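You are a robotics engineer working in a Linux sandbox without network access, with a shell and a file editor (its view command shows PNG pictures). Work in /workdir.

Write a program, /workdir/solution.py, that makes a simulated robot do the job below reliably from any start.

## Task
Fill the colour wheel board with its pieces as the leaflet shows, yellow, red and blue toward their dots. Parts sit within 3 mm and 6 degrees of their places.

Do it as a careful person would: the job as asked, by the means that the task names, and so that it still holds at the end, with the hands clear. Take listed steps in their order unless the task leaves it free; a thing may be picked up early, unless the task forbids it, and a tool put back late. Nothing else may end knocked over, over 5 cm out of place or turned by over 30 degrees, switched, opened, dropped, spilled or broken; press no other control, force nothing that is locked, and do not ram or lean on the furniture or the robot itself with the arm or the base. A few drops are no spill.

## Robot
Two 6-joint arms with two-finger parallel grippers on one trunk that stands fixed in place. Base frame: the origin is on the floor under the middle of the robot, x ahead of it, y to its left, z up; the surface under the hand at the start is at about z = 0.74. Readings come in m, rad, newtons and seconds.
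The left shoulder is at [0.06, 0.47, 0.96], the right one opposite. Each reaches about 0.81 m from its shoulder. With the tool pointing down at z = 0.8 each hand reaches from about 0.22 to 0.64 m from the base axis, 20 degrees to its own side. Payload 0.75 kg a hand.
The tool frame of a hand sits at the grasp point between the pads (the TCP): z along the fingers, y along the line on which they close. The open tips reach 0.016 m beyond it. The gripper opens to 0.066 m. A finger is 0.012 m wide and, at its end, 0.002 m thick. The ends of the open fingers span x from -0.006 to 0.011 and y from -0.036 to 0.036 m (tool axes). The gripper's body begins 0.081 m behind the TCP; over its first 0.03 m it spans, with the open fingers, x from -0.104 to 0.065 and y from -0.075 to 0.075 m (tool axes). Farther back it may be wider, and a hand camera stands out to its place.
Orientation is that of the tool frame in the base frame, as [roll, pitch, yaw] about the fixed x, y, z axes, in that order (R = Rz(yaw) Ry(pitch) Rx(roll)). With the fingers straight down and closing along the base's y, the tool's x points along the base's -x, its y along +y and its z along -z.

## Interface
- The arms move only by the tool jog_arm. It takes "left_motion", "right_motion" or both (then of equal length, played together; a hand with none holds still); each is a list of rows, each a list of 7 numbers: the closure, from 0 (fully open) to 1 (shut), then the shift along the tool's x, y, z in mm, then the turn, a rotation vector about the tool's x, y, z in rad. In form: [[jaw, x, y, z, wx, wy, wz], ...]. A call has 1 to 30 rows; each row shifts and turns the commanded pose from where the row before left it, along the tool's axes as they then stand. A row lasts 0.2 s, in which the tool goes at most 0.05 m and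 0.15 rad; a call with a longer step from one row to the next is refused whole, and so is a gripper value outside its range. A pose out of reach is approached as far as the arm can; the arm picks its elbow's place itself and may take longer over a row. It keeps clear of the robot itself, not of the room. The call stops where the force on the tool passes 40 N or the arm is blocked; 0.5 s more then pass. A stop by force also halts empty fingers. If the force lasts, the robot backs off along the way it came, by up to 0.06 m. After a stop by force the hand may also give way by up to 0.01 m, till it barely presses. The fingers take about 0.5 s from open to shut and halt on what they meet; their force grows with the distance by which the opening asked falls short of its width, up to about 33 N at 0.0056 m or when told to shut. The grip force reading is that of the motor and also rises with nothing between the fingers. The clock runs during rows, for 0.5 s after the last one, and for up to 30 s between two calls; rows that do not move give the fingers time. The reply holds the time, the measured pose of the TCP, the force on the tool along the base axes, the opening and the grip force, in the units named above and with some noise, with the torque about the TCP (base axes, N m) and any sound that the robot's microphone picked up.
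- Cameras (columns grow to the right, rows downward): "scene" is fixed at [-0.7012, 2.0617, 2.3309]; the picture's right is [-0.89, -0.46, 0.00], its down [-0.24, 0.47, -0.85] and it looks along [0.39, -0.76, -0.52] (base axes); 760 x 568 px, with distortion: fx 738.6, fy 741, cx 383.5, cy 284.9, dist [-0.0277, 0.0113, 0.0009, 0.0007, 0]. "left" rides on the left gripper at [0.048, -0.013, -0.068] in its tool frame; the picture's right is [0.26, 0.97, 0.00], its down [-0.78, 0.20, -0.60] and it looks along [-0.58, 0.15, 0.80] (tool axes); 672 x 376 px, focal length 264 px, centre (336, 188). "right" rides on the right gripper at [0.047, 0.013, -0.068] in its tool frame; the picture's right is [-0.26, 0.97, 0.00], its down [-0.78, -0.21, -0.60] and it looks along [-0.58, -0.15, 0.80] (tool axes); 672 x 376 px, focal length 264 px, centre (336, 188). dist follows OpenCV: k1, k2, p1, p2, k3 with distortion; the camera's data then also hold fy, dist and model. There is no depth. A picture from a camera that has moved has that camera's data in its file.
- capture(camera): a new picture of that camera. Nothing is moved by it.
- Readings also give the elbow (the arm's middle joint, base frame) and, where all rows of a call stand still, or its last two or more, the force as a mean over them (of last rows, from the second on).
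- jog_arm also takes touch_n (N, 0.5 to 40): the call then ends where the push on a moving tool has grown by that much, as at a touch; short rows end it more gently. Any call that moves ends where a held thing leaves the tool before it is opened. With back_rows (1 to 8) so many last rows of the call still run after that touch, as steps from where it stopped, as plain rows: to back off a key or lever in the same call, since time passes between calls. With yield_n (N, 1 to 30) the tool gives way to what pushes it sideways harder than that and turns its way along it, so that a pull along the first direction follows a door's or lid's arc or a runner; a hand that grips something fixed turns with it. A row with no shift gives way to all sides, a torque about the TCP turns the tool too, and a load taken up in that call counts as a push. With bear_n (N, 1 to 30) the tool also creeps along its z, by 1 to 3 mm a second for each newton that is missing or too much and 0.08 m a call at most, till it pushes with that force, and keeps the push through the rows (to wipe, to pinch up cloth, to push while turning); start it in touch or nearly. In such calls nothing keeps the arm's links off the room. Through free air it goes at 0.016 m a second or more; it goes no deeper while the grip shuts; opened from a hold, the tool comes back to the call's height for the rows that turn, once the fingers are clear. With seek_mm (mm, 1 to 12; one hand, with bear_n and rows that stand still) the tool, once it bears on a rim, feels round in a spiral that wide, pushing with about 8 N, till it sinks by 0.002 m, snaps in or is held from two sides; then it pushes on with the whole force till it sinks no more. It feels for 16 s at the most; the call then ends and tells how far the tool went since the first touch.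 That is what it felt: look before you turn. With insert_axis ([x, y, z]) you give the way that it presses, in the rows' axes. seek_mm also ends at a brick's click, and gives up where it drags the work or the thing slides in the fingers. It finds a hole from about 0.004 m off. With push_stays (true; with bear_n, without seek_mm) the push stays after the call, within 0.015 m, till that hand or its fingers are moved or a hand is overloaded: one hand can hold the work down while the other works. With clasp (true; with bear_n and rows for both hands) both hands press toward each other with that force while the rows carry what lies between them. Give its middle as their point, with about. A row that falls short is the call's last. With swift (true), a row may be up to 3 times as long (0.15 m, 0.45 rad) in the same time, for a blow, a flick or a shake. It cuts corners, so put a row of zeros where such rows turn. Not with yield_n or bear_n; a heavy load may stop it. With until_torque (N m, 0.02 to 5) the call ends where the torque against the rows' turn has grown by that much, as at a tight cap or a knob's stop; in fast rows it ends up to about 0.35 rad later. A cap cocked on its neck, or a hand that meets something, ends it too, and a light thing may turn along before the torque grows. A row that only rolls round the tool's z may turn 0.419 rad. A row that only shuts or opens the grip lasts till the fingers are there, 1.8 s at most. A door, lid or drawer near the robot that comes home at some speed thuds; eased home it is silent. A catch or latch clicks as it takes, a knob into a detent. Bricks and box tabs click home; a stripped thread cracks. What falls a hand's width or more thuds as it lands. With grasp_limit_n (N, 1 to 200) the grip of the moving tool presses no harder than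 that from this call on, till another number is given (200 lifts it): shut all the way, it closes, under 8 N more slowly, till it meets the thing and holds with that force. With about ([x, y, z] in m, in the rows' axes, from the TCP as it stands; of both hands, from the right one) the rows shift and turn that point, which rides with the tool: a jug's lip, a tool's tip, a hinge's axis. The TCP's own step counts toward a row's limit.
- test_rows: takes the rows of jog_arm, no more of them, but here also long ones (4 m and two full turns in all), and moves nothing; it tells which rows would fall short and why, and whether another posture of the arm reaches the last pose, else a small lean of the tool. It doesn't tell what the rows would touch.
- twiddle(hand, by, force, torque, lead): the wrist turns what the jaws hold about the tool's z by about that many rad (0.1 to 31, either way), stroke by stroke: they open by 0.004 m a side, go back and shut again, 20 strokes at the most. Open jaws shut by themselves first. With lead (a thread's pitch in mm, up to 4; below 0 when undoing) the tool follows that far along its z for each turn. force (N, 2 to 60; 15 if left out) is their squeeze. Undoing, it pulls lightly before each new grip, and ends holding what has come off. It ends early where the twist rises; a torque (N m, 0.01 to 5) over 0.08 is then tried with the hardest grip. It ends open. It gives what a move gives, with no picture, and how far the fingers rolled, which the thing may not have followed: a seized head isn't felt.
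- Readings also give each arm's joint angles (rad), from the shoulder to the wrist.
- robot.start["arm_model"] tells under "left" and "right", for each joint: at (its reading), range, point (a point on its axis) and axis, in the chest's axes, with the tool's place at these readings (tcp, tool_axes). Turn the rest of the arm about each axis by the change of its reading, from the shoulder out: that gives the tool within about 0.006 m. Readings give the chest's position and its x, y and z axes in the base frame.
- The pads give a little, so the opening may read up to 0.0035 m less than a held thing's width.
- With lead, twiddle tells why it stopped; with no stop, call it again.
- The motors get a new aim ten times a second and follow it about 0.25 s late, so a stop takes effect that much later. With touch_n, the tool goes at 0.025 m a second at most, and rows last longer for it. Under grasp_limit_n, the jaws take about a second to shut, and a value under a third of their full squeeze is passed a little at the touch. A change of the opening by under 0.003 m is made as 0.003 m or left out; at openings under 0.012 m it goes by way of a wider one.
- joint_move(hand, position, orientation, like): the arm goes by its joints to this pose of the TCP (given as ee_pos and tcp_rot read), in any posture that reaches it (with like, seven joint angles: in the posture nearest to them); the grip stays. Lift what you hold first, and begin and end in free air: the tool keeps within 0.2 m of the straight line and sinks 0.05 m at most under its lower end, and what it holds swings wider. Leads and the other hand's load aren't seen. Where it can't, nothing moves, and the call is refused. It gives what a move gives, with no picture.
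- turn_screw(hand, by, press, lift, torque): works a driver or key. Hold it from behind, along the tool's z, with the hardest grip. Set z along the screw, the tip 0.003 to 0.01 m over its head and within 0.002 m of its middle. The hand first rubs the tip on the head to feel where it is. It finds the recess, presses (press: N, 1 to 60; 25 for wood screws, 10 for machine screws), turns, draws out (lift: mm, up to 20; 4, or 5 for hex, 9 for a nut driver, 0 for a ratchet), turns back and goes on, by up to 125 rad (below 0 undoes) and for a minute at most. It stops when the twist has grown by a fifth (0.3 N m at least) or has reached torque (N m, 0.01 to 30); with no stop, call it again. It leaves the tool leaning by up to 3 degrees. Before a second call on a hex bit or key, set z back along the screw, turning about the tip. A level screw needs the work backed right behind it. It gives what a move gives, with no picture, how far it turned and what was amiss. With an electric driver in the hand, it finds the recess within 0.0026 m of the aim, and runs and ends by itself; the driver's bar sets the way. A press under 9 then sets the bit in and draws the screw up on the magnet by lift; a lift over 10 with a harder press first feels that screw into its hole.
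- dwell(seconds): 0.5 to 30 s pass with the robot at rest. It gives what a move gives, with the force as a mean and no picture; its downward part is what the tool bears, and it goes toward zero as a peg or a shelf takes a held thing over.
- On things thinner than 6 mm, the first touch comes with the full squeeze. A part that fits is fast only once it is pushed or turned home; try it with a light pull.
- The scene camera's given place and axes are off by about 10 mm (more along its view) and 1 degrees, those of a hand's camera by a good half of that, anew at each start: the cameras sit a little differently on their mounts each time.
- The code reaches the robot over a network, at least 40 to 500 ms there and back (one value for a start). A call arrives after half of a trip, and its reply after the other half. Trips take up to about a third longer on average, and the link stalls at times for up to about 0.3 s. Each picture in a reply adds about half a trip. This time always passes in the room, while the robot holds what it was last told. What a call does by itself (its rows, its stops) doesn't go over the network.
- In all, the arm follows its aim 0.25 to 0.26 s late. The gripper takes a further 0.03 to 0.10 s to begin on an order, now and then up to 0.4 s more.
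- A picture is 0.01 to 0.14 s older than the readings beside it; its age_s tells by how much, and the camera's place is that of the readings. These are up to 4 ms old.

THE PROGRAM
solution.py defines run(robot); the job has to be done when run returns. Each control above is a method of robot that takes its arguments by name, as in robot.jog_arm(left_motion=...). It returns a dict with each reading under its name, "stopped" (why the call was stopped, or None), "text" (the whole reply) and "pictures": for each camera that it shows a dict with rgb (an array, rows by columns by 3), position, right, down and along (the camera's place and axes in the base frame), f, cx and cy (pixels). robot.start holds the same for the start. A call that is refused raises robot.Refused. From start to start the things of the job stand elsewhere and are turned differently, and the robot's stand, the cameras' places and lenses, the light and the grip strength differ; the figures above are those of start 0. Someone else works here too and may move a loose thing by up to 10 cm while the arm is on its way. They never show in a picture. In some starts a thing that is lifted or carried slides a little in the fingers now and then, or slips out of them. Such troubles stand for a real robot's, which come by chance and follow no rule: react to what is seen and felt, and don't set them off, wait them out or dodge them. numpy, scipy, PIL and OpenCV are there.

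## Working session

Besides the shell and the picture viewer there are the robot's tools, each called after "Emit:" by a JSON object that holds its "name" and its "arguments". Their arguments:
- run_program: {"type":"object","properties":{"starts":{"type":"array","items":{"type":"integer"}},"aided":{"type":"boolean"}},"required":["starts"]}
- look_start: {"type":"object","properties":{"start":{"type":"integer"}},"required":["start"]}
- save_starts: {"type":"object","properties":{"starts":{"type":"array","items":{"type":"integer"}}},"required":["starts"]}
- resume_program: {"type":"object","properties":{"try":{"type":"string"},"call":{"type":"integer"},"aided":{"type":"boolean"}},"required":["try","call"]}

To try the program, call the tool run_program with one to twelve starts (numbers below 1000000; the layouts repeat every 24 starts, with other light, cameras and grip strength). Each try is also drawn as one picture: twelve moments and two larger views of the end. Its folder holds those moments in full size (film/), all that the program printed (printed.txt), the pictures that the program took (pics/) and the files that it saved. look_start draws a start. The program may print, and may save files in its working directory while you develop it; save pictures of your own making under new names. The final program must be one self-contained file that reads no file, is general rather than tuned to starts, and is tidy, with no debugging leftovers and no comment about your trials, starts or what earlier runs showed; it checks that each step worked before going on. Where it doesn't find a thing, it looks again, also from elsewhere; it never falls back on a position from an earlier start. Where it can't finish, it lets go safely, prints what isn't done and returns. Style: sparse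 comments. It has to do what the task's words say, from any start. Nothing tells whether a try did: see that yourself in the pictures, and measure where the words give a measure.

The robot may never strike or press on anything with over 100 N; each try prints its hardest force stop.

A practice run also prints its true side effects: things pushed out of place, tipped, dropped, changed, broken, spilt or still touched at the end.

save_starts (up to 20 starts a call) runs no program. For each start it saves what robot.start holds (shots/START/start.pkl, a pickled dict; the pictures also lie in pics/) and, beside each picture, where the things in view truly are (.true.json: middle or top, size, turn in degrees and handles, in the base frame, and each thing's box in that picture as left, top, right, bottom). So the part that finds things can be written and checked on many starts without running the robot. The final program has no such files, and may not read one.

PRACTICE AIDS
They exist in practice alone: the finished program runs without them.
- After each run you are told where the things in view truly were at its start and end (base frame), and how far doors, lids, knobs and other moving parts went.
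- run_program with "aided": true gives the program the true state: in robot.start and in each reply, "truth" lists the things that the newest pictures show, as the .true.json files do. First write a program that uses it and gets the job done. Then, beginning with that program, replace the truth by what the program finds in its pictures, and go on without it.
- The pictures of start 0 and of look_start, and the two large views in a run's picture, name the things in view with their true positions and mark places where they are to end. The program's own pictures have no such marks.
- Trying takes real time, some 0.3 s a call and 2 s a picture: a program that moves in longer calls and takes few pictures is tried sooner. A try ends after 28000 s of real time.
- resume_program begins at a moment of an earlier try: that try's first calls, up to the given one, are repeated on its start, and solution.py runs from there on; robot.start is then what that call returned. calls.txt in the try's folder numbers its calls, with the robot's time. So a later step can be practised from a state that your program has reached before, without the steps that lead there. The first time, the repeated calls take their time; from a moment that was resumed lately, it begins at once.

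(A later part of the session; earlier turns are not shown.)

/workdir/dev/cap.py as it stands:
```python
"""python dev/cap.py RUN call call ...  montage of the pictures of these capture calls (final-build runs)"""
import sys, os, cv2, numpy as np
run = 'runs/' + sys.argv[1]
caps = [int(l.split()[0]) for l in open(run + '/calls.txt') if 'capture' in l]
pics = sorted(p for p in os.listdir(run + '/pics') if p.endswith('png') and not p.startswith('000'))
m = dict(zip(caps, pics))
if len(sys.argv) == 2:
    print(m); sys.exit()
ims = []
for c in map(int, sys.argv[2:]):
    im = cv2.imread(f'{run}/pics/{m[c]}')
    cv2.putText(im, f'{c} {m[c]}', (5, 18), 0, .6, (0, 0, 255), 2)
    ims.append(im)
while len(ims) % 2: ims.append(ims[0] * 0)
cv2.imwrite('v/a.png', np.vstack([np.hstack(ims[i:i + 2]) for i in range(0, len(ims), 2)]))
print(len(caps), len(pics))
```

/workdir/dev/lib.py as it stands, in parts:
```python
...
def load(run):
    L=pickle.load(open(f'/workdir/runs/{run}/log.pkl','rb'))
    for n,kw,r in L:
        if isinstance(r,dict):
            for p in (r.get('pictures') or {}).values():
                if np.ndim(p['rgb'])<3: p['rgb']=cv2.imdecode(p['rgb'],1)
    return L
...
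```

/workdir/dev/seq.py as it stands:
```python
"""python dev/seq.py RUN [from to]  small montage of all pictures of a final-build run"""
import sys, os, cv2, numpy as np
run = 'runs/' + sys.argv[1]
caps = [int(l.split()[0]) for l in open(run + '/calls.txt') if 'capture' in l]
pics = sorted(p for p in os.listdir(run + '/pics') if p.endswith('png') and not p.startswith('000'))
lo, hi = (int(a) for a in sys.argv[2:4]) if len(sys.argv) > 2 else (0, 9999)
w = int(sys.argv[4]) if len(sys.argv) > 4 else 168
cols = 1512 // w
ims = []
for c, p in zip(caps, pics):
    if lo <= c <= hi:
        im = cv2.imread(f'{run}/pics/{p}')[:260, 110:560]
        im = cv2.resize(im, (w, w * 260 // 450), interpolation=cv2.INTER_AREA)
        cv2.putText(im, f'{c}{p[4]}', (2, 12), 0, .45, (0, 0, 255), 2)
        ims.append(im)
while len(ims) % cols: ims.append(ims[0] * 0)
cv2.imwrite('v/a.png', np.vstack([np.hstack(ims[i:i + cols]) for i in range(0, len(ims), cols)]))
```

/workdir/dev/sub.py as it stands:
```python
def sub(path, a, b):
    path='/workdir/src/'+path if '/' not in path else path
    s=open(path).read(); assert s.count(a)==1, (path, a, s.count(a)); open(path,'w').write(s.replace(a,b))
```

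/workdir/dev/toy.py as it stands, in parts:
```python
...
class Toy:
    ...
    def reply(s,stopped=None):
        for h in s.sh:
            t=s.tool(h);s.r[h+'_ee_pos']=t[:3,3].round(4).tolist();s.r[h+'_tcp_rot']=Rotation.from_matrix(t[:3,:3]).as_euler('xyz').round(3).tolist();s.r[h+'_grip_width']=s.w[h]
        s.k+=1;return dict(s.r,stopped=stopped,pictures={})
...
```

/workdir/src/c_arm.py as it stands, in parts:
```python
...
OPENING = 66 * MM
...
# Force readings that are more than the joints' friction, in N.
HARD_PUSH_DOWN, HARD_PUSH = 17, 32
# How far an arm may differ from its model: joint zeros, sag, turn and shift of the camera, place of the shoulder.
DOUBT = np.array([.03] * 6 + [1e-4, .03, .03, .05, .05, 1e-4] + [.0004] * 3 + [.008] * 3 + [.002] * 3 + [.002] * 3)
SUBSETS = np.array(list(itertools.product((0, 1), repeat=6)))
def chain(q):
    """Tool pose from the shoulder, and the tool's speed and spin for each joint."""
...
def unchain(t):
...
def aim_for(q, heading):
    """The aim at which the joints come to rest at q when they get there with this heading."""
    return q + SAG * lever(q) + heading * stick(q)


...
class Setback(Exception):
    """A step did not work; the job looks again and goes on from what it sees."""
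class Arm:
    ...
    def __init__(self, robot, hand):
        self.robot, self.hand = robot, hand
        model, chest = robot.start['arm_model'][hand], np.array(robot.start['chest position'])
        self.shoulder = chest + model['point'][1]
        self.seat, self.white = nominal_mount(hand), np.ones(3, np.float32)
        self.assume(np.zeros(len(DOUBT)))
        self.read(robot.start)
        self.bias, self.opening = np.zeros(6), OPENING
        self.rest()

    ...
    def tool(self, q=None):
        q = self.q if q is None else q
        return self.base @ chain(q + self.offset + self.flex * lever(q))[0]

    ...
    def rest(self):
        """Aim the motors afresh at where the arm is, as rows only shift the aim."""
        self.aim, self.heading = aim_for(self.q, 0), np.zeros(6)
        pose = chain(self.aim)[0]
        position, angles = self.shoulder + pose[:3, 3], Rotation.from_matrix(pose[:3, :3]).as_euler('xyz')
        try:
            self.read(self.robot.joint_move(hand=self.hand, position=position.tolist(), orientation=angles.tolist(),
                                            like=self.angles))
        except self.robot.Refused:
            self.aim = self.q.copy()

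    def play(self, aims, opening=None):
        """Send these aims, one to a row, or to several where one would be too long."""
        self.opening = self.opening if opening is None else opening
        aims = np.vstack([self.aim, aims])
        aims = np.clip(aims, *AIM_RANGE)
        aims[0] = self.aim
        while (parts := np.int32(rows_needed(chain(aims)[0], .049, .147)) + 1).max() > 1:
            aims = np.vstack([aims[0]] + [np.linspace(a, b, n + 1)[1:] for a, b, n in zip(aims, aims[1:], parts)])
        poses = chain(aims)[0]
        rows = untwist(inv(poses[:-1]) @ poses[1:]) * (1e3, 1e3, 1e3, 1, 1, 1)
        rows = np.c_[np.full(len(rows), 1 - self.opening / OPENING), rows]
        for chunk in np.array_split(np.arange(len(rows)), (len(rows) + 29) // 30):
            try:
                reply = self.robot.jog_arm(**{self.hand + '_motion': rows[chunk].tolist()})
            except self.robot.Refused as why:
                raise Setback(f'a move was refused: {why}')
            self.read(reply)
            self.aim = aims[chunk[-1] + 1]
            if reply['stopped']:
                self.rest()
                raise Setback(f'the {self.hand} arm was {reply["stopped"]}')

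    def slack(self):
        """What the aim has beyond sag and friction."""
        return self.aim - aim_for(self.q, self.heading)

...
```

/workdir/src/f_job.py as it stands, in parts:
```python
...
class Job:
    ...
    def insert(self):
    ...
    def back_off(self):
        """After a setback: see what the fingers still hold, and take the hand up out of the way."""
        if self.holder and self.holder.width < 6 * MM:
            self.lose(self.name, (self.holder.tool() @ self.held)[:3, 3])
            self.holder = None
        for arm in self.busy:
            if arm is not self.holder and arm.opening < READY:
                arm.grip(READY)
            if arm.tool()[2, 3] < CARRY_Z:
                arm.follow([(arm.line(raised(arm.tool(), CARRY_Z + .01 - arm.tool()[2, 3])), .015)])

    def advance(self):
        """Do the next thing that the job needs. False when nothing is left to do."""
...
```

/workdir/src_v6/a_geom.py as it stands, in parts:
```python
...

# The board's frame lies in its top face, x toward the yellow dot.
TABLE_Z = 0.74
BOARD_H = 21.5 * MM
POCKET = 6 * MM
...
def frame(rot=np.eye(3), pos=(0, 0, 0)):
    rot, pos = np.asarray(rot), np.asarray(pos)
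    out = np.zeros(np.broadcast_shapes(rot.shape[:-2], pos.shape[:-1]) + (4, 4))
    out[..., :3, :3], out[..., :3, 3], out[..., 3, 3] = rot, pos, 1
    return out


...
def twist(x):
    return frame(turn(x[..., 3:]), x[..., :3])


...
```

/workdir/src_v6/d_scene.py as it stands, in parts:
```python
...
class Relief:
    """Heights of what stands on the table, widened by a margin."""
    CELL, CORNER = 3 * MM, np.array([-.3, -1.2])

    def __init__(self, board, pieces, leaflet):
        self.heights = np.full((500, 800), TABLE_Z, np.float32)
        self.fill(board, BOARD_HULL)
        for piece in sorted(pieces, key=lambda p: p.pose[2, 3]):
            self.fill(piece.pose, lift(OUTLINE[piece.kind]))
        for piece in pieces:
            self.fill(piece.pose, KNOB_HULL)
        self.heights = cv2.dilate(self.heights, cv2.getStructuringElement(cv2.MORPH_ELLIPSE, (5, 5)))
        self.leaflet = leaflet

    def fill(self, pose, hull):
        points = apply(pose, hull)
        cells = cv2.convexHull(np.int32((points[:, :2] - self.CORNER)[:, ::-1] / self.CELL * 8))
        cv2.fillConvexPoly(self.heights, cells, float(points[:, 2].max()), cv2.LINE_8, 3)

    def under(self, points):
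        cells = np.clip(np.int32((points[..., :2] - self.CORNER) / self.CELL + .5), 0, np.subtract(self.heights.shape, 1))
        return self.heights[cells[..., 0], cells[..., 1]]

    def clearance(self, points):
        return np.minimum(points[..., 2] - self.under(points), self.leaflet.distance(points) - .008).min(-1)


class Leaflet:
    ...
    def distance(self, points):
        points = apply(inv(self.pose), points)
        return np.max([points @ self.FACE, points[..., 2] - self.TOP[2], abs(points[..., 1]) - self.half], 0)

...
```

```bash
cd /workdir && OMP_NUM_THREADS=1 python dev/seq.py 023_start2172 40 345 150; grep -n "SETBACK\| pick \|seated" runs/024_start2172/notes.txt | cut -d: -f2- | cut -c1-130 | head -24
```

```text
43 pick 0.72/167 1 True 0.7192 0.2083 [-0.1  1.4  0.6  0.  -0.6  0. ]
58 pick 0.83/151 2 True 0 23.55 [ 3.5 -3.9  6.5 -0.2  0.5  0.3]
58 SETBACK ('green', 'triangle') it is not where it was
65 pick 0.82/151 2 True 0 23.36 [ 2.4 -2.   7.  -0.1  0.5  0. ]
65 SETBACK ('green', 'triangle') it is not where it was
72 pick 0.81/151 2 True 0 23.53 [ 1.9 -1.7  7.4 -0.2  0.3  0.1]
72 SETBACK ('green', 'triangle') it is not where it was
79 pick 0.70/202 2 True 0.6913 5.784 [ 4.  -2.7  6.  -0.3 -1.5  0.3]
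106 seated 0.03855 0.4385 [-0.4 -0.4 -0.2] 0.4751 [ 0.8 -0.4 -1.9 -1.8 -2.  -1.1]
109 pick 0.86/120 1 True 0.8569 1.016 [-1.2 -0.1  2.4  0.2  0.   0.3]
121 pick 0.81/168 1 True 0.8119 0.6996 [-0.9  0.2 -2.1 -0.   0.9  0.4]
144 seated 0.31 0.71 [ 0.1 -1.  -0. ] 0.5604 [-3.  -5.7 -8.2 -0.4 12.2 -0. ]
146 pick 0.82/151 1 True 0.8197 1.568 [ 0.7 -0.9 -0.4 -0.3  0.1 -0.3]
158 pick 0.67/129 1 True 0.2691 5.067 [ 1.1 -1.6  1.3 -0.3 -0.5  0.1]
158 SETBACK ('orange', 'triangle') it is not where it was
162 pick 0.84/114 2 True 0.337 2.717 [ 0.5 -1.1  0.5 -0.3 -0.5 -0.1]
189 seated -0.1504 0.2496 [-0.8  2.1 -0.2] 0.2466 [0.  0.8 0.7 0.  2.2 0.3]
191 seated -0.05838 0.6632 [-0.8 -0.6 -0.1] 0.8216 [-1.8 -2.6  4.3 -1.9  0.2 -0.5]
193 seated 0.2216 0.6216 [-0.3  1.9 -0.2] 0.8155 [ 0.3  0.9  4.2 -0.3 -0.7  0. ]
196 pick 0.81/115 1 True 0.8095 -1.706 [-0.5 -0.   1.6 -0.1 -0.1 -0. ]
221 seated 0.3141 0.7141 [-0.8  0.2 -0.1] 0.8001 [-1.2  0.2  1.1 -0.5 -0.7 -0.1]
224 pick 0.92/118 1 True 0.9214 0.3305 [ 0.4  0.4  0.8  0.8 -0.1  0.1]
251 seated 0.4071 0.8071 [ 0.3 -0.9  0.2] 0.8196 [ 0.2 -0.8  0.3  0.1 -0.4  0.3]
253 pick 0.47/135 1 True 0.3427 0.2672 [ 1.5 -1.   1.  -0.6 -0.7 -0.8]
```

View /workdir/v/a.png

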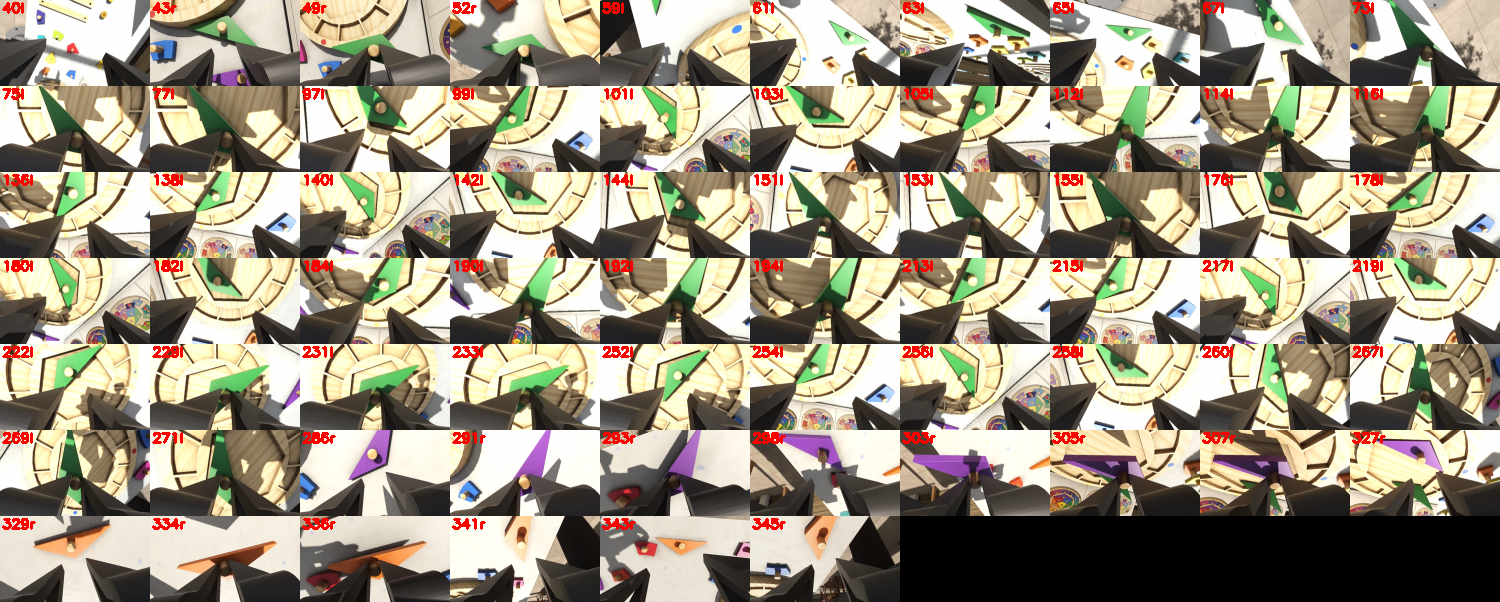

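```bash
cd /workdir && OMP_NUM_THREADS=1 python dev/cap.py 023_start2172 77 97 116 136; sed -n 77,97p runs/023_start2172/calls.txt | awk '{printf "%s ", $2}'; sed -n '/^79 pick/,/^106 truth/p' runs/024_start2172/notes.txt | cut -c1-120; grep survey runs/024_start2172/notes.txt
```

```text
210 210
179.9 181.7 183.0 184.3 186.0 187.8 189.5 191.2 192.7 193.8 195.1 196.4 197.8 199.1 200.4 201.7 203.0 204.1 205.2 207.2 207.4 79 pick 0.70/202 2 True 0.6913 5.784 [ 4.  -2.7  6.  -0.3 -1.5  0.3]
85 held 0.65/167 0.6326 [-0.  -0.   0.6 -0.1 -0.2 -0.8] 11.6
87 held 0.72/167 0.7184 [-0.7  0.3  0.7 -0.2 -0.9 -0.2] 11.6
87 board 0.44/173 75.79 [ 0.8 -0.3  4.3 -0.1 -0.1  0.2]
89 held 0.71/167 0.7126 [-0.1  0.  -0.1  0.1  0.3  0.1] 11.6
89 board 0.56/171 96.2 [-0.2 -0.3  0.5 -0.4  0.1 -0.1]
92 above [-3.4 -0.1 11.8] [15.6  0.3  9.9  0.3] []
93 entry [-4.2 -2.1  3.7] [ 7.6 -0.  10.  -0.1] []
94 entry [-3.5  1.6  1.3] [5.1 1.  9.8 0.2] []
95 slid [1.9 0.4 2. ] [ 5.7  1.2  9.5 -0. ] []
96 level [ 3.8 -0.1  3.1] [ 3.1 -0.4 -0.1 -0.1] [1.067, 0.775, 0.458, 1.27]
97 press [3.3 0.1 2. ] [ 1.9 -0.2 -0.1  0.1] []
98 press [ 0.9  0.2 -1.7] [-1.5 -0.1  0.5  0.1] []
102 rest [ 0.6 -0.1  0.1] [ 0.7  0.7  1.5 -0.1] []
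106 board 0.37/419 107.1 [-0.1  0.   0.  -0.2  0.2  0.2]
106 seated 0.03855 0.4385 [-0.4 -0.4 -0.2] 0.4751 [ 0.8 -0.4 -1.9 -1.8 -2.  -1.1]
106 truth None
40 survey 18 8 4 [496.6  57.2] 1.115
```

View /workdir/v/a.png

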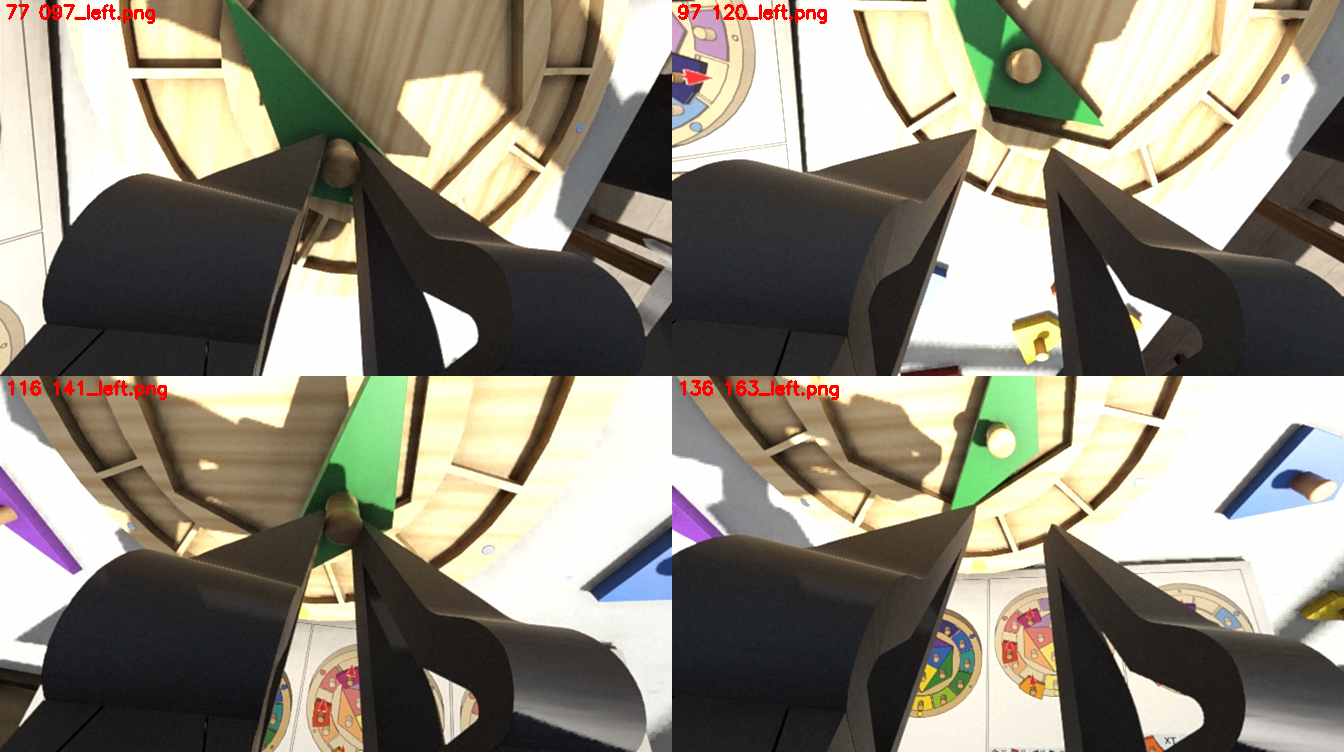

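```bash
cd /workdir && cat > dev/dev_aim.py <<'EOF'
import sys, os, pickle, numpy as np
exec(''.join(l for f in sorted(os.listdir('src')) if f.endswith('.py') for l in open('src/' + f) if not l.rstrip().endswith('#DEV')))
np.set_printoptions(suppress=True, linewidth=200, precision=3)
E = []
for run in sys.argv[1:]:
    try: log = pickle.load(open(run + '/log.pkl', 'rb'))
    except Exception: continue
    st = log[0][2]; sh = {h: np.array(st['chest position']) + st['arm_model'][h]['point'][1] for h in ('left', 'right')}
    cmd = {}
    for name, kw, r in log[1:]:
        if isinstance(r, str): continue
        if name == 'joint_move': cmd[kw['hand']] = frame(Rotation.from_euler('xyz', kw['orientation']).as_matrix(), kw['position'] - sh[kw['hand']])
        if name == 'jog_arm':
            h = 'left' if 'left_motion' in kw else 'right'
            for row in kw[h + '_motion']: cmd[h] = cmd[h] @ twist(np.array(row[1:]) / (1e3, 1e3, 1e3, 1, 1, 1))
            q = unchain(frame(Rotation.from_euler('xyz', r[h + '_tcp_rot']).as_matrix(), r[h + '_ee_pos'] - sh[h]))
            if not r['stopped']: E.append(abs(unchain(cmd[h]) - aim_for(q, 0)))
    del log
print(len(E)); print(np.percentile(E, [50, 99, 99.9, 100], axis=0))
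EOF
OMP_NUM_THREADS=1 python dev/dev_aim.py runs/017_* runs/018_* runs/019_* runs/024_*
OMP_NUM_THREADS=1 python - <<'EOF'
import sys; sys.path.insert(0, 'dev')
from sub import sub
sub('c_arm.py', """        self.bias, self.opening = np.zeros(6), OPENING
        self.rest()""", """        self.aim, self.heading, self.bias, self.opening = self.q, np.zeros(6), np.zeros(6), OPENING
        self.rest()""")
sub('c_arm.py', """        self.aim, self.heading = aim_for(self.q, 0), np.zeros(6)
        pose = chain(self.aim)[0]
""", """        aim = aim_for(self.q, 0)
        pose = chain(aim)[0]
""")
sub('c_arm.py', """        except self.robot.Refused:
            self.aim = self.q.copy()
""", """        except self.robot.Refused:
            return
        self.aim, self.heading = aim, np.zeros(6)
""")
sub('c_arm.py', """            if reply['stopped']:
                self.rest()
                raise Setback(f'the {self.hand} arm was {reply["stopped"]}')
""", """            # A row that falls short ends the call as a stop does.
            if reply['stopped'] or 'out of reach' in reply['text'] or abs(self.slack()).max() > ASTRAY:
                self.aim = self.q
                self.rest()
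                raise Setback(f'the {self.hand} arm was {reply["stopped"] or "held back on its way"}')
""")
sub('c_arm.py', "HARD_PUSH_DOWN, HARD_PUSH = 17, 32\n", "HARD_PUSH_DOWN, HARD_PUSH = 17, 32\nASTRAY = .15\n")
sub('f_job.py', """CARRY_Z + .01 - arm.tool()[2, 3])), .015)])
""", """CARRY_Z + .01 - arm.tool()[2, 3])), .015)])
            arm.rest()
""")
sub('d_scene.py', """        return np.minimum(points[..., 2] - self.under(points), self.leaflet.distance(points) - .008).min(-1)""",
"""        stand = np.maximum(points[..., 0] - STAND_FRONT, points[..., 2] - STAND_TOP)
        return np.min([points[..., 2] - self.under(points), self.leaflet.distance(points) - .008, stand], 0).min(-1)""")
sub('d_scene.py', '"""Heights of what stands on the table, widened by a margin."""', '"""The heights of what stands on the table and the robot\'s own stand, widened by a margin."""')
sub('a_geom.py', "# The board's frame lies in its top face, x toward the yellow dot.\nTABLE_Z = 0.74\n", "TABLE_Z, STAND_FRONT, STAND_TOP = .74, .2, .86\n\n# The board's frame lies in its top face, x toward the yellow dot.\n")
EOF
sed -n '1,15p;25,330p' src/b_vision.py
```

```text
8261
[[0.002 0.019 0.006 0.003 0.005 0.003]
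 [0.021 0.042 0.03  0.025 0.023 0.016]
 [0.044 0.06  0.045 0.038 0.073 0.034]
 [0.061 0.076 0.066 0.042 0.09  0.052]]


# ---------------------------------------------------------------- pictures

FINGERTIP = np.array([2.3, 0, 16.5]) * MM
FINGER_PARTS = [np.array(part) * MM for part in (
    [(x, y, 16.5) for x in (-2.7, 7.3) for y in (0, 1.8)] + [(x, y, -38) for x in (-21.5, 18.5) for y in (5, 25.5)],
    [(x, y, z) for x, z in ((18, -35), (26, -41), (29, -48), (29, -60), (-30, -60), (-22, -35)) for y in (4, 27)])]
KNOB_BEVEL = 1.5 * MM
WOOD = .33 * np.exp(37j * DEG)
GLOW = .65 * WOOD
KNOB_HULL = np.vstack([lift(KNOB_R * circle(np.arange(12) * 30 * DEG), z) for z in (0, KNOB_H)])
BOARD_HULL = np.vstack([lift(RIM_R * circle(np.arange(36) * 10 * DEG), z) for z in (0, -BOARD_H)])



def chroma_of(rgb):
    r, g, b = np.moveaxis(rgb, -1, 0)
    return (r - .5 * (g + b) + .866j * (g - b)) / (np.maximum(np.maximum(r, g), b) + 12)


def likeness(chroma, paint):
    """1 where a colour is that paint in any light, 0 where it is not."""
    along = chroma / paint
    return np.clip(along.real, 0, 1) * np.exp(-(along.imag / (.4 * np.maximum(along.real, .2))) ** 2)


class View:
    """A hand camera's picture, white-balanced, with the arm's readings beside it."""

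    def __init__(self, picture, arm):
        self.arm, self.q, self.width = arm, arm.q.copy(), arm.width
        self.f, self.centre = picture['f'], np.array([picture['cx'], picture['cy']]) - .5
        raw = cv2.GaussianBlur(np.asarray(picture['rgb'], np.float32), (0, 0), .6)
        self.size = np.array(raw.shape[1::-1])
        self.burnt = (raw.max(2) > 250).astype(np.float32)
        self.im = raw / self.white_of(raw)
        self.lum = np.log(self.im[..., :2].mean(2) + 60)
        self.warm = (self.im[..., 0] - self.im[..., 2]) / (self.im.mean(2) + 40)

    def white_of(self, raw):
        pixels = raw[::4, ::4].reshape(-1, 3)
        pixels = pixels[(pixels.min(1) > 100) & (pixels.max(1) < 250) & (abs(chroma_of(pixels / self.arm.white)) < .13)]
        if len(pixels) > 600:
            pixels = pixels[pixels.sum(1) >= np.median(pixels.sum(1))]
            self.arm.white = np.median(pixels / pixels.mean(1)[:, None], 0)
        return self.arm.white

    @property
    def pose(self):
        return self.arm.tool(self.q) @ self.arm.mount

    def pixels(self, points):
        return points[..., :2] / np.maximum(points[..., 2:], 4 * MM) * self.f + self.centre

    def project(self, pose, points):
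        return self.pixels(apply(pose, points))

    def sample(self, image, uv):
        flat_uv = np.asarray(uv, np.float32).reshape(-1, 2)
        padded = np.zeros((len(flat_uv) // 1024 + 1, 1024, 2), np.float32)
        padded.reshape(-1, 2)[:len(flat_uv)] = flat_uv
        out = cv2.remap(image, padded, None, cv2.INTER_LINEAR, borderMode=cv2.BORDER_CONSTANT)
        return out.reshape((-1,) + image.shape[2:])[:len(flat_uv)].reshape(np.shape(uv)[:-1] + image.shape[2:])

    def cover(self, mask, pose, hull, grow=2):
        points = apply(pose, hull)
        if points[:, 2].max() > 10 * MM:
            corners = cv2.convexHull(np.int32(np.clip(self.pixels(points), -8000, 8000) * 4))
            cv2.fillConvexPoly(mask, corners, 0, cv2.LINE_8, 2)
            cv2.polylines(mask, [corners], True, 0, 2 * grow, cv2.LINE_8, 2)

    def cover_piece(self, mask, pose, kind, grow=2):
        self.cover(mask, pose, body_hull(kind), grow)
        self.cover(mask, pose, KNOB_HULL, grow)

    def free(self):
        """Mask of what the gripper does not hide."""
        mask = np.zeros(self.im.shape[:2], np.float32)
        mask[2:-2, 2:-2] = 1
        for side, part in itertools.product((-1, 1), FINGER_PARTS):
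            self.cover(mask, inv(self.arm.mount), (part + (0, self.width / 2, 0)) * (1, side, 1), 3)
        dark = cv2.morphologyEx(np.uint8(self.im.max(2) < 80), cv2.MORPH_OPEN, np.ones((15, 15)))
        dark[:self.size[1] * 2 // 3] = 0
        mask[cv2.dilate(dark, np.ones((9, 9))) > 0] = 0
        return mask


class Edges:
    """Points on an object's edges, with their directions, outward sides and how they show in a picture."""

    def __init__(self, points, along, outward, contrast, mask, weight=1.):
        self.points, self.along, self.outward = (np.asarray(a, float).reshape(-1, 3) for a in (points, along, outward))
        self.contrast, self.mask, self.weight = contrast, mask, weight

    def moved(self, pose):
        rot = pose[:3, :3].T
        return Edges(apply(pose, self.points), self.along @ rot, self.outward @ rot, self.contrast, self.mask, self.weight)

    def shown(self, view, pose):
        points, rot = apply(pose, self.points), pose[:3, :3].T
        uv = view.pixels(points)
        normal = (view.pixels(points + 1e-4 * self.along @ rot) - uv)[:, ::-1] * (1, -1)
        normal /= norm(normal, axis=1)[:, None] + 1e-12
        normal *= np.sign(((view.pixels(points + 1e-4 * self.outward @ rot) - uv) * normal).sum(1))[:, None]
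        seen = (points[:, 2] > 15 * MM) & (view.sample(self.mask, uv) > .9)
        return self.points[seen], uv[seen], normal[seen]

    def match(self, view, pose, reach):
        points, uv, normal = self.shown(view, pose)
        steps = span(reach + 2, .5)
        line = uv[:, None] + steps[:, None] * normal[:, None]
        contrast = self.contrast(line)[:, 1:-1]
        contrast = np.minimum(contrast, 2 + .3 * contrast)
        steps = steps[2:-2]
        best = np.clip((contrast * (1 - .5 * (steps / (reach + 1)) ** 2)).argmax(1), 1, len(steps) - 2)
        left, mid, right = (contrast[np.arange(len(best)), best + k] for k in (-1, 0, 1))
        offset = steps[best] + .5 * np.clip(.5 * (left - right) / np.minimum(left - 2 * mid + right, -1e-6), -1, 1)
        return points, uv + offset[:, None] * normal, normal, np.clip(mid - .2, 0, 1), np.full(len(uv), self.weight)


def fall_of(view, image, unit):
    def contrast(line):
        values = view.sample(image, line)
        return (values[:, :-2] - values[:, 2:]) / unit
    return contrast


def paint_edge(view, paint, glow=0., inner=False):
    """Where the paint ends, whatever shadow lies beyond; or, if inner, where it only changes its shade."""
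    colour = 2 / 3 * (paint * np.exp(-2j * np.pi / 3 * np.arange(3))).real
    colour = np.float32(colour + 1 - colour.max())

    def contrast(line):
        rgb = view.sample(view.im, line)
        change = (rgb[:, :-2] - rgb[:, 2:]) / (3 + .012 * (rgb[:, :-2] + rgb[:, 2:]).max(2))[..., None]
        rgb = np.pad(rgb, ((0, 0), (5, 5), (0, 0)), 'edge')
        like = np.max([likeness(chroma_of(rgb), shade) for shade in {paint, paint + glow}], 0)
        if inner:
            return .5 * norm(change, axis=2) * np.clip(2 * np.minimum(like[:, 2:-10], like[:, 10:-2]), 0, 1)
        beyond = (rgb[:, 12:] + 5) / norm(rgb[:, 12:] + 5, axis=2)[..., None]
        own = colour - (beyond @ colour)[..., None] * beyond
        return (change * own).sum(2) / np.maximum(norm(own, axis=2), .2) * np.clip(3 * like[:, 2:-10], .15, 1)
    return contrast


class Fit:
    """An object's pose in the camera's frame, found by drawing its edges onto those in the picture."""

    def __init__(self, view, start, model, sigma, reaches, prior=None):
        self.view, self.pose = view, start
        prior = start if prior is None else prior
        firmness = np.diag(1 / np.square(sigma)) if np.ndim(sigma) == 1 else sigma
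        for reach in reaches:
            parts = [edges.match(view, self.pose, reach) for edges in model(self.pose)]
            points, found, normal, strength, weight = (np.concatenate(a) for a in zip(*parts))
            for _ in range(4):
                at = apply(self.pose, points)
                miss = ((view.pixels(at) - found) * normal).sum(1)
                slope = np.c_[normal, -(normal * at[:, :2]).sum(1) / at[:, 2]] * view.f / at[:, 2:] @ self.pose[:3, :3]
                slope = np.c_[slope, np.cross(points, slope)]
                trust = weight * strength / (1 + (2.5 * miss / reach) ** 2) ** 2
                self.information = slope.T @ (slope * trust[:, None])
                pull = slope.T @ (trust * miss) + firmness @ untwist(inv(prior) @ self.pose)
                self.pose = self.pose @ twist(-np.linalg.solve(self.information + firmness, pull))
        self.count = len(points)  #DEV
        self.support = (weight * strength * np.exp(-miss ** 2)).sum()
        self.score = self.support / max(weight.sum(), 1)

    @property
    def world(self):
        return self.view.pose @ self.pose


def fit_fingers(views):
    """Where the camera really sits on the hand, from the open fingers, which stay put in its pictures."""
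    view, mount = views[0], views[0].arm.mount
    bright = np.sort([v.im.max(2) for v in views], 0)[-1 - len(views) // 4]
    lines = [((7.3, 1.8, 16.5), (14.7, 17.3, -19.5), (1, 1, .5), 20), ((7.3, 0, 16.5), (-2.7, 0, 16.5), (0, 0, 1), 8),
             ((-2.7, 0, 16.5), (-15.1, 3.4, -19.5), (-1, -1, 0), 20)]
    rows = np.vstack([np.array([(a + t * np.subtract(b, a) + (0, view.width / MM / 2, 0), np.subtract(b, a), out)
                                for t in np.linspace(.08, .92, n)]) * (1, side, 1)
                      for side in (-1, 1) for a, b, out, n in lines])
    edges = Edges(rows[:, 0] * MM - FINGERTIP, rows[:, 1] / 10, rows[:, 2], fall_of(view, -bright, 15),
                  np.ones_like(bright))
    start = inv(mount) @ frame(pos=FINGERTIP)
    points, _, normal = edges.shown(view, start)
    dark = cv2.GaussianBlur(np.clip((150 - bright) / 60, 0, 1), (0, 0), 1)
    moves, score = grid(*[span(21 * MM, 1.5 * MM)] * 3), 0
    for point, step in zip(apply(start, points), 4 * normal):
        uv = view.pixels(point + moves)
        score += view.sample(dark, uv - step) - view.sample(dark, uv + step)
    start = frame(pos=moves[score.argmax()]) @ start
    return Fit(view, start, lambda _: [edges], [.01] * 3 + [.1 * DEG] * 3, (5, 3, 2, 2))


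# ---------------------------------------------------------------- pieces

def depth_in(kind, points):
    """How far inside a piece's outline these points lie."""
    corners = np.float32(OUTLINE[kind] / MM)
    return np.array([cv2.pointPolygonTest(corners, tuple(p), True) for p in points / MM]) * MM


def border_of(corners):
    rows = np.array([(a + t * (b - a), (b - a) / norm(b - a)) for a, b in zip(corners, np.roll(corners, -1, 0))
                     for t in np.linspace(0, 1, int(norm(b - a) / (2 * MM)) + 2)[1:-1]])
    return lift(rows[:, 0]), lift(rows[:, 1]), np.cross(lift(rows[:, 1]), UP)


def top_points(kind):
    points = grid(span(60 * MM, 2 * MM), span(60 * MM, 2 * MM))
    return lift(points[(depth_in(kind, points) > 2 * MM) & (norm(points, axis=1) > KNOB_R + 2 * MM)])


BORDER = {kind: border_of(corners) for kind, corners in OUTLINE.items()}
TOP_POINTS = {kind: top_points(kind) for kind in OUTLINE}
RING = lift(circle(np.arange(24) * 15 * DEG))


def piece_model(view, kind, paint, mask, thick=THICK):
    """Edges of a piece, of whose sides so much shows."""
    points, along, outward = BORDER[kind]
    # Light thrown back by the wood tints the sides.
    outer, foot, inner = paint_edge(view, paint), paint_edge(view, paint, GLOW), paint_edge(view, paint, GLOW, True)

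    def model(pose):
        eye = inv(pose)[:3, 3]
        clear = mask.copy()
        view.cover(clear, pose, KNOB_HULL)
        side = ((eye - points) * outward).sum(1) / ((eye - points) ** 2).sum(1) * thick * view.f
        edges = [Edges(points[pick] - depth * UP, along[pick], outward[pick], contrast, clear)
                 for pick, depth, contrast in ((side < 0, 0, outer), (side > 3, 0, inner), (side >= 0, thick, foot))]
        knob = KNOB_R * RING + np.where(RING @ eye < KNOB_R, KNOB_H - KNOB_BEVEL, 0)[:, None] * UP
        pick = depth_in(kind, (eye + (knob - eye) * eye[2] / (eye[2] - knob[:, 2:]) + 2 * MM * RING)[:, :2]) > 0
        return edges + [Edges(knob[pick], np.cross(UP, RING[pick]), -RING[pick], outer, mask)]
    return model


def top_of(view, pose, kind, mask):
    """Colours on a piece's top face, and which of them are not burnt out."""
    clear = mask.copy()
    view.cover(clear, pose, KNOB_HULL, 1)
    uv = view.project(pose, TOP_POINTS[kind])
    uv = uv[view.sample(clear, uv) > .9]
    if len(uv) < 10:
        return np.zeros((1, 3)), np.ones(1, bool)
    return view.sample(view.im, uv), view.sample(view.burnt, uv) < .3


def paint_of(rgb):
    chroma = chroma_of(rgb)
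    return np.median(chroma.real) + 1j * np.median(chroma.imag) + 1e-6


def fit_piece(view, kind, start, mask, sigma, reaches, thick=THICK):
    paint = paint_of(top_of(view, start, kind, mask)[0])
    return Fit(view, start, piece_model(view, kind, paint, mask, thick), sigma, reaches)


class Sighting:
    """A piece in one picture. score tells how well its outline fits, weight how far it is to be trusted."""

    def __init__(self, kind, fit, mask, shape=1.):
        self.kind, self.fit, view = kind, fit, fit.view
        rgb, sound = top_of(view, fit.pose, kind, mask)
        self.paint = paint_of(rgb[sound] if sound.mean() > .2 else rgb)
        evenness = np.mean(np.maximum(*(likeness(chroma_of(rgb), paint) for paint in (self.paint, paint_of(rgb)))) > .4)
        self.hue = np.angle(self.paint) / DEG
        # Warm paints look redder in the shade.
        self.hue += .04 * (200 - np.median(rgb.max(1))) * np.exp(-((self.hue - 30) / 30) ** 2)
        self.shown = view.sample(mask, view.project(fit.pose, TOP_POINTS[kind])).mean()
        bare = abs(self.hue - 37) < 13 and abs(self.paint) < .38
        self.score = fit.score * evenness * shape * (.4 if bare else 1)
        uv = view.project(fit.pose, lift(grid(*[span(2 * MM, 2 * MM)] * 2), KNOB_H))
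        knob = chroma_of(view.sample(view.im, uv)).mean()
        wooden = abs(knob - .2 * np.exp(35j * DEG)) < .22 and view.sample(mask, uv).mean() > .5
        knobbed = np.clip((abs(knob - self.paint) - .06) / .1, 0, 1) if wooden else .15
        eye = inv(fit.pose)[:3, 3]
        self.weight = self.score ** 2 * self.shown * knobbed * min(1, 1.3 * eye[2] / norm(eye))


def match_outline(like, eye):
    """Best kind, shift and turn of a piece in a map of likeness seen from above, 2 mm to a cell."""
    half = 38
    slant = -eye[:2] / eye[2] / (2 * MM)
    knob = np.int32(np.r_[np.zeros(2), slant * KNOB_H][[1, 0, 3, 2]] * 8 + half * 8 + .5).reshape(2, 2)
    best = []
    for kind, corners in OUTLINE.items():
        tries = []
        for yaw in np.arange(36) * 10 * DEG:
            top = corners @ about(2, yaw)[:2, :2].T / (2 * MM) + half
            body = np.zeros((2 * half + 1,) * 2, np.float32)
            for depth in (0, THICK / 2, THICK):
                cv2.fillPoly(body, [np.int32((top - slant * depth)[:, ::-1] * 8 + .5)], 1, cv2.LINE_8, 3)
            core = cv2.erode(body, np.ones((2, 2)))
            template = core - .8 * (cv2.dilate(body, cv2.getStructuringElement(cv2.MORPH_ELLIPSE, (7, 7))) - body)
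            cv2.line(template, tuple(knob[0].tolist()), tuple(knob[1].tolist()), 0, 6, cv2.LINE_8, 3)
            score = cv2.matchTemplate(like, template, cv2.TM_CCORR) / np.abs(template).sum()
            cell = np.unravel_index(score.argmax(), score.shape)
            tries.append((score[cell], kind, (np.array(cell) + half - len(like) // 2) * 2 * MM, yaw))
        tries.sort(key=lambda t: -t[0])
        best += tries[:1] + [next(t for t in tries if abs(wrap(t[3] - tries[0][3])) > 50 * DEG)]
    return sorted(best, key=lambda t: -t[0])


def find_pieces(view, mask, height, middle, half):
    """Pieces that lie flat with their top at this height, within half (x, y) of middle."""
    camera = view.pose
    xs, ys = (m + span(h + .11, 2 * MM) for m, h in zip(middle, half))
    cells = lift(grid(xs, ys), height).reshape(len(xs), len(ys), 3)
    points = apply(inv(camera), cells)
    uv = view.pixels(points)
    known = view.sample(mask, uv) * (points[..., 2] > .02) * (norm(points, axis=2) < 2.6 * (camera[2, 3] - height))
    chroma = chroma_of(view.sample(view.im, uv)) * known
    smooth = cv2.blur(chroma.real, (3, 3)) + 1j * cv2.blur(chroma.imag, (3, 3))
    seeds = np.zeros(smooth.shape)
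    seeds[55:-55, 55:-55] = cv2.erode(abs(smooth), np.ones((3, 3)))[55:-55, 55:-55]
    found = []
    for _ in range(60):
        i, j = np.unravel_index(seeds.argmax(), seeds.shape)
```

```bash
cd /workdir && sed -n '/^# -* .*board/,$p' src/b_vision.py; sed -n '1,75p' src/d_scene.py; cat dev/dump.py | head -40
```

```text
# ---------------------------------------------------------------- board

def pocket_edges():
    rows = []
    for k in range(12):
        middle = -30 * DEG * k
        for u in circle(middle + np.linspace(-12, 12, 13) * DEG):
            rows += [(*RING_OUT * u, *-u, k), (*RING_IN * u, *u, k)]
        for side in (-1, 1):
            u = circle(middle + side * 15 * DEG)
            inward = side * np.array([u[1], -u[0]])
            rows += [(*r * u + WALL * inward, *inward, k) for r in np.linspace(.082, .106, 8)]
    for u in circle((30 + 60 * np.arange(6)) * DEG):
        rows += [(*HEXAGON_R * .866 * u + t * np.array([-u[1], u[0]]), *-u, 12) for t in np.linspace(-.032, .032, 20)]
    rows = np.array(rows)
    return lift(rows[:, :2]), lift(rows[:, 2:4]), rows[:, 4]


POCKET_EDGES = pocket_edges()


def board_model(view, pose, mask, placed):
    """Edges of the board near this pose: its rim, its empty pockets and the tops of the placed pieces."""
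    wood, tops = mask.copy(), mask.copy()
    for name in placed:
        view.cover_piece(wood, pose @ placed[name].pose, name[1], 3)
        view.cover(tops, pose @ placed[name].pose, KNOB_HULL, 3)
    points, inward, _ = POCKET_EDGES
    out = lift(circle(np.arange(1, 360, 2) * DEG))
    out = out[out @ inv(pose)[:3, 3] < RIM_R]
    parts = [Edges(points, np.cross(UP, inward), inward, fall_of(view, view.lum, .05), wood),
             Edges(out * RIM_R, np.cross(UP, out), out, fall_of(view, view.warm, .05), wood)]
    for name, piece in placed.items():
        at = pose @ piece.pose
        if view.sample(tops, view.project(at, TOP_POINTS[name[1]])).mean() > .2:
            paint = paint_of(top_of(view, at, name[1], tops)[0])
            for edges in piece_model(view, name[1], paint, tops, THICK - POCKET)(at)[:3]:
                edges.weight = .6 if name[1] == 'segment' else .1
                parts.append(edges.moved(piece.pose))
    return lambda _: parts


def search_board(view, guess, mask, reach=(.02, .02, .012)):
    """Fit of the empty board, whose place in the camera's frame is known only roughly."""
    model = board_model(view, guess, mask, {})
    points, _, normal = model(guess)[0].shown(view, guess)
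    if len(points) < 80:
        return None
    points, normal = np.float32(apply(guess, points[::2])), normal[::2]
    slope = -(cv2.Sobel(view.lum, -1, 1, 0) + 1j * cv2.Sobel(view.lum, -1, 0, 1)) / 8
    moves = grid(*[span(r, d * MM) for r, d in zip(reach, (2, 2, 3))])
    shifts = np.float32(moves @ guess[:3, :3].T)[:, None]
    sector = np.round(np.arctan2(normal[:, 1], normal[:, 0]) * 8 / np.pi) % 16
    score = np.zeros(len(moves))
    for k in np.unique(sector):
        facing = np.clip((slope * np.exp(-1j * k * np.pi / 8)).real / (abs(slope) + 1e-6), 0, 1)
        facing = np.float32(facing ** 4 * np.clip(abs(slope) / .05, 0, 1))
        facing = cv2.GaussianBlur(cv2.dilate(facing, np.ones((5, 5))), (0, 0), 1.5)
        score += view.sample((facing - facing[mask > .5].mean()) * mask, view.pixels(points[sector == k] + shifts)).sum(1)
    fits = []
    for _ in range(4):
        move = moves[score.argmax()]
        score[norm(moves - move, axis=1) < 7 * MM] = -np.inf
        fits.append(Fit(view, guess @ frame(pos=move), model, [.02] * 3 + [3 * DEG] * 3, (6, 4, 3, 2, 2)))
    return max(fits, key=lambda f: f.support)


# ---------------------------------------------------------------- the scene

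class Thing:
    """The board or a piece at one place, with records of the pictures that show it there."""

    def __init__(self, kind, pose, fits=()):
        self.kind, self.pose, self.records = kind, pose, []
        for fit in fits:
            self.record(fit)

    def record(self, fit):
        self.records.append((fit.view.arm, fit.view.q, inv(fit.pose), weights_of(fit, self.kind)))


def level(fit, height):
    """The fit's pose, moved along the line of sight to this height and laid flat."""
    eye, pose = fit.view.pose[:3, 3], fit.world
    return flat(eye + (pose[:3, 3] - eye) * (height - eye[2]) / (pose[2, 3] - eye[2]), yaw_of(pose))


def weights_of(fit, kind):
    spread = np.linalg.inv(fit.information / 2 + np.diag([400] * 3 + [10] * 3))
    sight = inv(fit.pose)[:3, 3] * (.002 if kind == 'board' else .015)
    spread += np.diag(np.square([.4 * MM] * 3 + [.2 * DEG if kind == 'board' else DEG] * 3))
    spread[:3, :3] += np.outer(sight, sight)
    return np.linalg.cholesky(np.linalg.inv(spread)).T


def calibrate(arms, things):
    """Adjust the arms' errors and the things' places till all pictures agree."""
    things = [thing for thing in things if thing.records]
    records = [(k, arms.index(arm), *rest) for k, thing in enumerate(things) for arm, *rest in thing.records]
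    owner, side, readings, unseen, weights = map(np.array, zip(*records))
    heights = [thing.pose[2, 3] for thing in things]
    count = len(arms) * len(DOUBT)

    def misses(x):
        cameras = np.zeros_like(unseen)
        for k, (arm, errors) in enumerate(zip(arms, x[:count].reshape(len(arms), -1))):
            arm.assume(errors * DOUBT)
            cameras[side == k] = arm.tool(readings[side == k]) @ arm.mount
        places = x[count:].reshape(-1, 3)
        poses = flat(np.c_[places[:, :2], heights], places[:, 2])
        for thing, pose in zip(things, poses):
            thing.pose = pose
        return (weights @ untwist(unseen @ inv(cameras) @ poses[owner])[..., None])[..., 0]

    x = np.concatenate([arm.errors / DOUBT for arm in arms] + [(*t.pose[:2, 3], yaw_of(t.pose)) for t in things])
    prior = np.r_[np.ones(count), np.zeros(len(x) - count)]
    for _ in range(4):
        miss = misses(x)
        slope = np.stack([(misses(x + 1e-6 * e) - miss) / 1e-6 for e in np.eye(len(x))], -1)
        size = norm(miss, axis=1)
        trust = 1 / (1 + (size / max(4, 2 * np.median(size))) ** 2)
        x -= np.linalg.solve(np.einsum('n,nij,nik->jk', trust, slope, slope, optimize=True) + np.diag(prior + 1e-3),
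                             np.einsum('n,nij,ni->j', trust, slope, miss) + prior * x)
        if abs(misses(x) - miss).max() < .5:
            break


def rough_board(views):
    """Middle of the wood-coloured disc in these pictures."""
    xs, ys = .5 + span(.35, .004), span(.4, .004)
    cells = lift(grid(xs, ys), TABLE_Z + BOARD_H).reshape(len(xs), len(ys), 3)
    radius = np.hypot(*np.mgrid[-40:41, -40:41]) * .004
    disc = np.float32(radius < RIM_R - .004) - (abs(radius - RIM_R - .02) < .014)
    score = 0
    for view in views:
        uv = view.project(inv(view.pose), cells)
        known, warm, rgb = (view.sample(image, uv) for image in (view.free(), view.warm, view.im))
        red, green = rgb[..., 0], rgb[..., 1]
        wood = (warm > .1) & (warm < .6) & (green > .65 * red) & (green < 1.03 * red) & (red > 100)
        score = score + cv2.filter2D(np.float32((2. * wood - 1) * known), -1, disc, borderType=cv2.BORDER_CONSTANT)
# replay a run with the program that made it; dump vision cases
import sys,pickle,json,cv2,numpy as np,glob,os
RUN,srcdir=sys.argv[1],sys.argv[2]
exec(''.join(open(f).read() for f in sorted(glob.glob(f'/workdir/{srcdir}/[a-y]_*.py'))))
L=pickle.load(open(f'/workdir/runs/{RUN}/log.pkl','rb'))
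class Refused(Exception): pass
class End(BaseException): pass
def dec(r):
    if isinstance(r,dict) and r.get('pictures'): return dict(r,pictures={c:dict(p,rgb=cv2.imdecode(p['rgb'],1)) for c,p in r['pictures'].items()})
    return r
class Replay:
    Refused=Refused
    def __init__(s): s.start=dec(L[0][2]);s.k=0
    def _next(s,name):
        s.k+=1
        if s.k>=len(L) or L[s.k][0]!=name: raise End(s.k)
        if isinstance(L[s.k][2],str): raise Refused(L[s.k][2])
        return dec(L[s.k][2])
    def capture(s,**kw): return s._next('capture')
    def joint_move(s,**kw): return s._next('joint_move')
    def jog_arm(s,**kw): return s._next('jog_arm')
R=Replay();C=[]
DEVS = np.array([1e3, 1e3, 1e3, 57.3, 57.3, 57.3])
def truth_of(n): return None
_vi=View.__init__
def vi(s,p,a):
    s.k=R.k;s.white0=a.white.copy();_vi(s,p,a)
View.__init__=vi
def note(tag,fit=None,*a):
    if tag in('held','board','pick','seated','search'):
        fr=sys._getframe(1).f_locals
        view=fr['view'];arm=view.arm
        c=dict(run=RUN,tag=tag,k=view.k,hand=arm.hand,errors=arm.errors.copy(),seat=arm.seat.copy(),white=view.white0,q=view.q,width=view.width,name=J.name,
               truth={t['name']:t for t in L[view.k][2].get('truth') or []},held=None if J.holder is not arm else J.held.copy(),
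               board=J.board.pose.copy(),placed={n:p.pose.copy() for n,p in J.placed.items()},loose={n:p.pose.copy() for n,p in J.loose.items()},
               paints=dict(J.paints),hues=dict(J.hues),pose=fit.pose if fit else None,score=fit.score if fit else None)
        if tag=='board': c['start']=fr['start']
        if tag=='pick': c['guess']=fr['piece'].pose
        if tag=='seated': c.update(place=fr['place'],name=sys._getframe(2).f_locals['name'],sunk=fr['sunk'].fit.pose,free=fr['free'].fit.pose,boardfit=sys._getframe(2).f_locals['fit'].pose)
        C.append(c)
```

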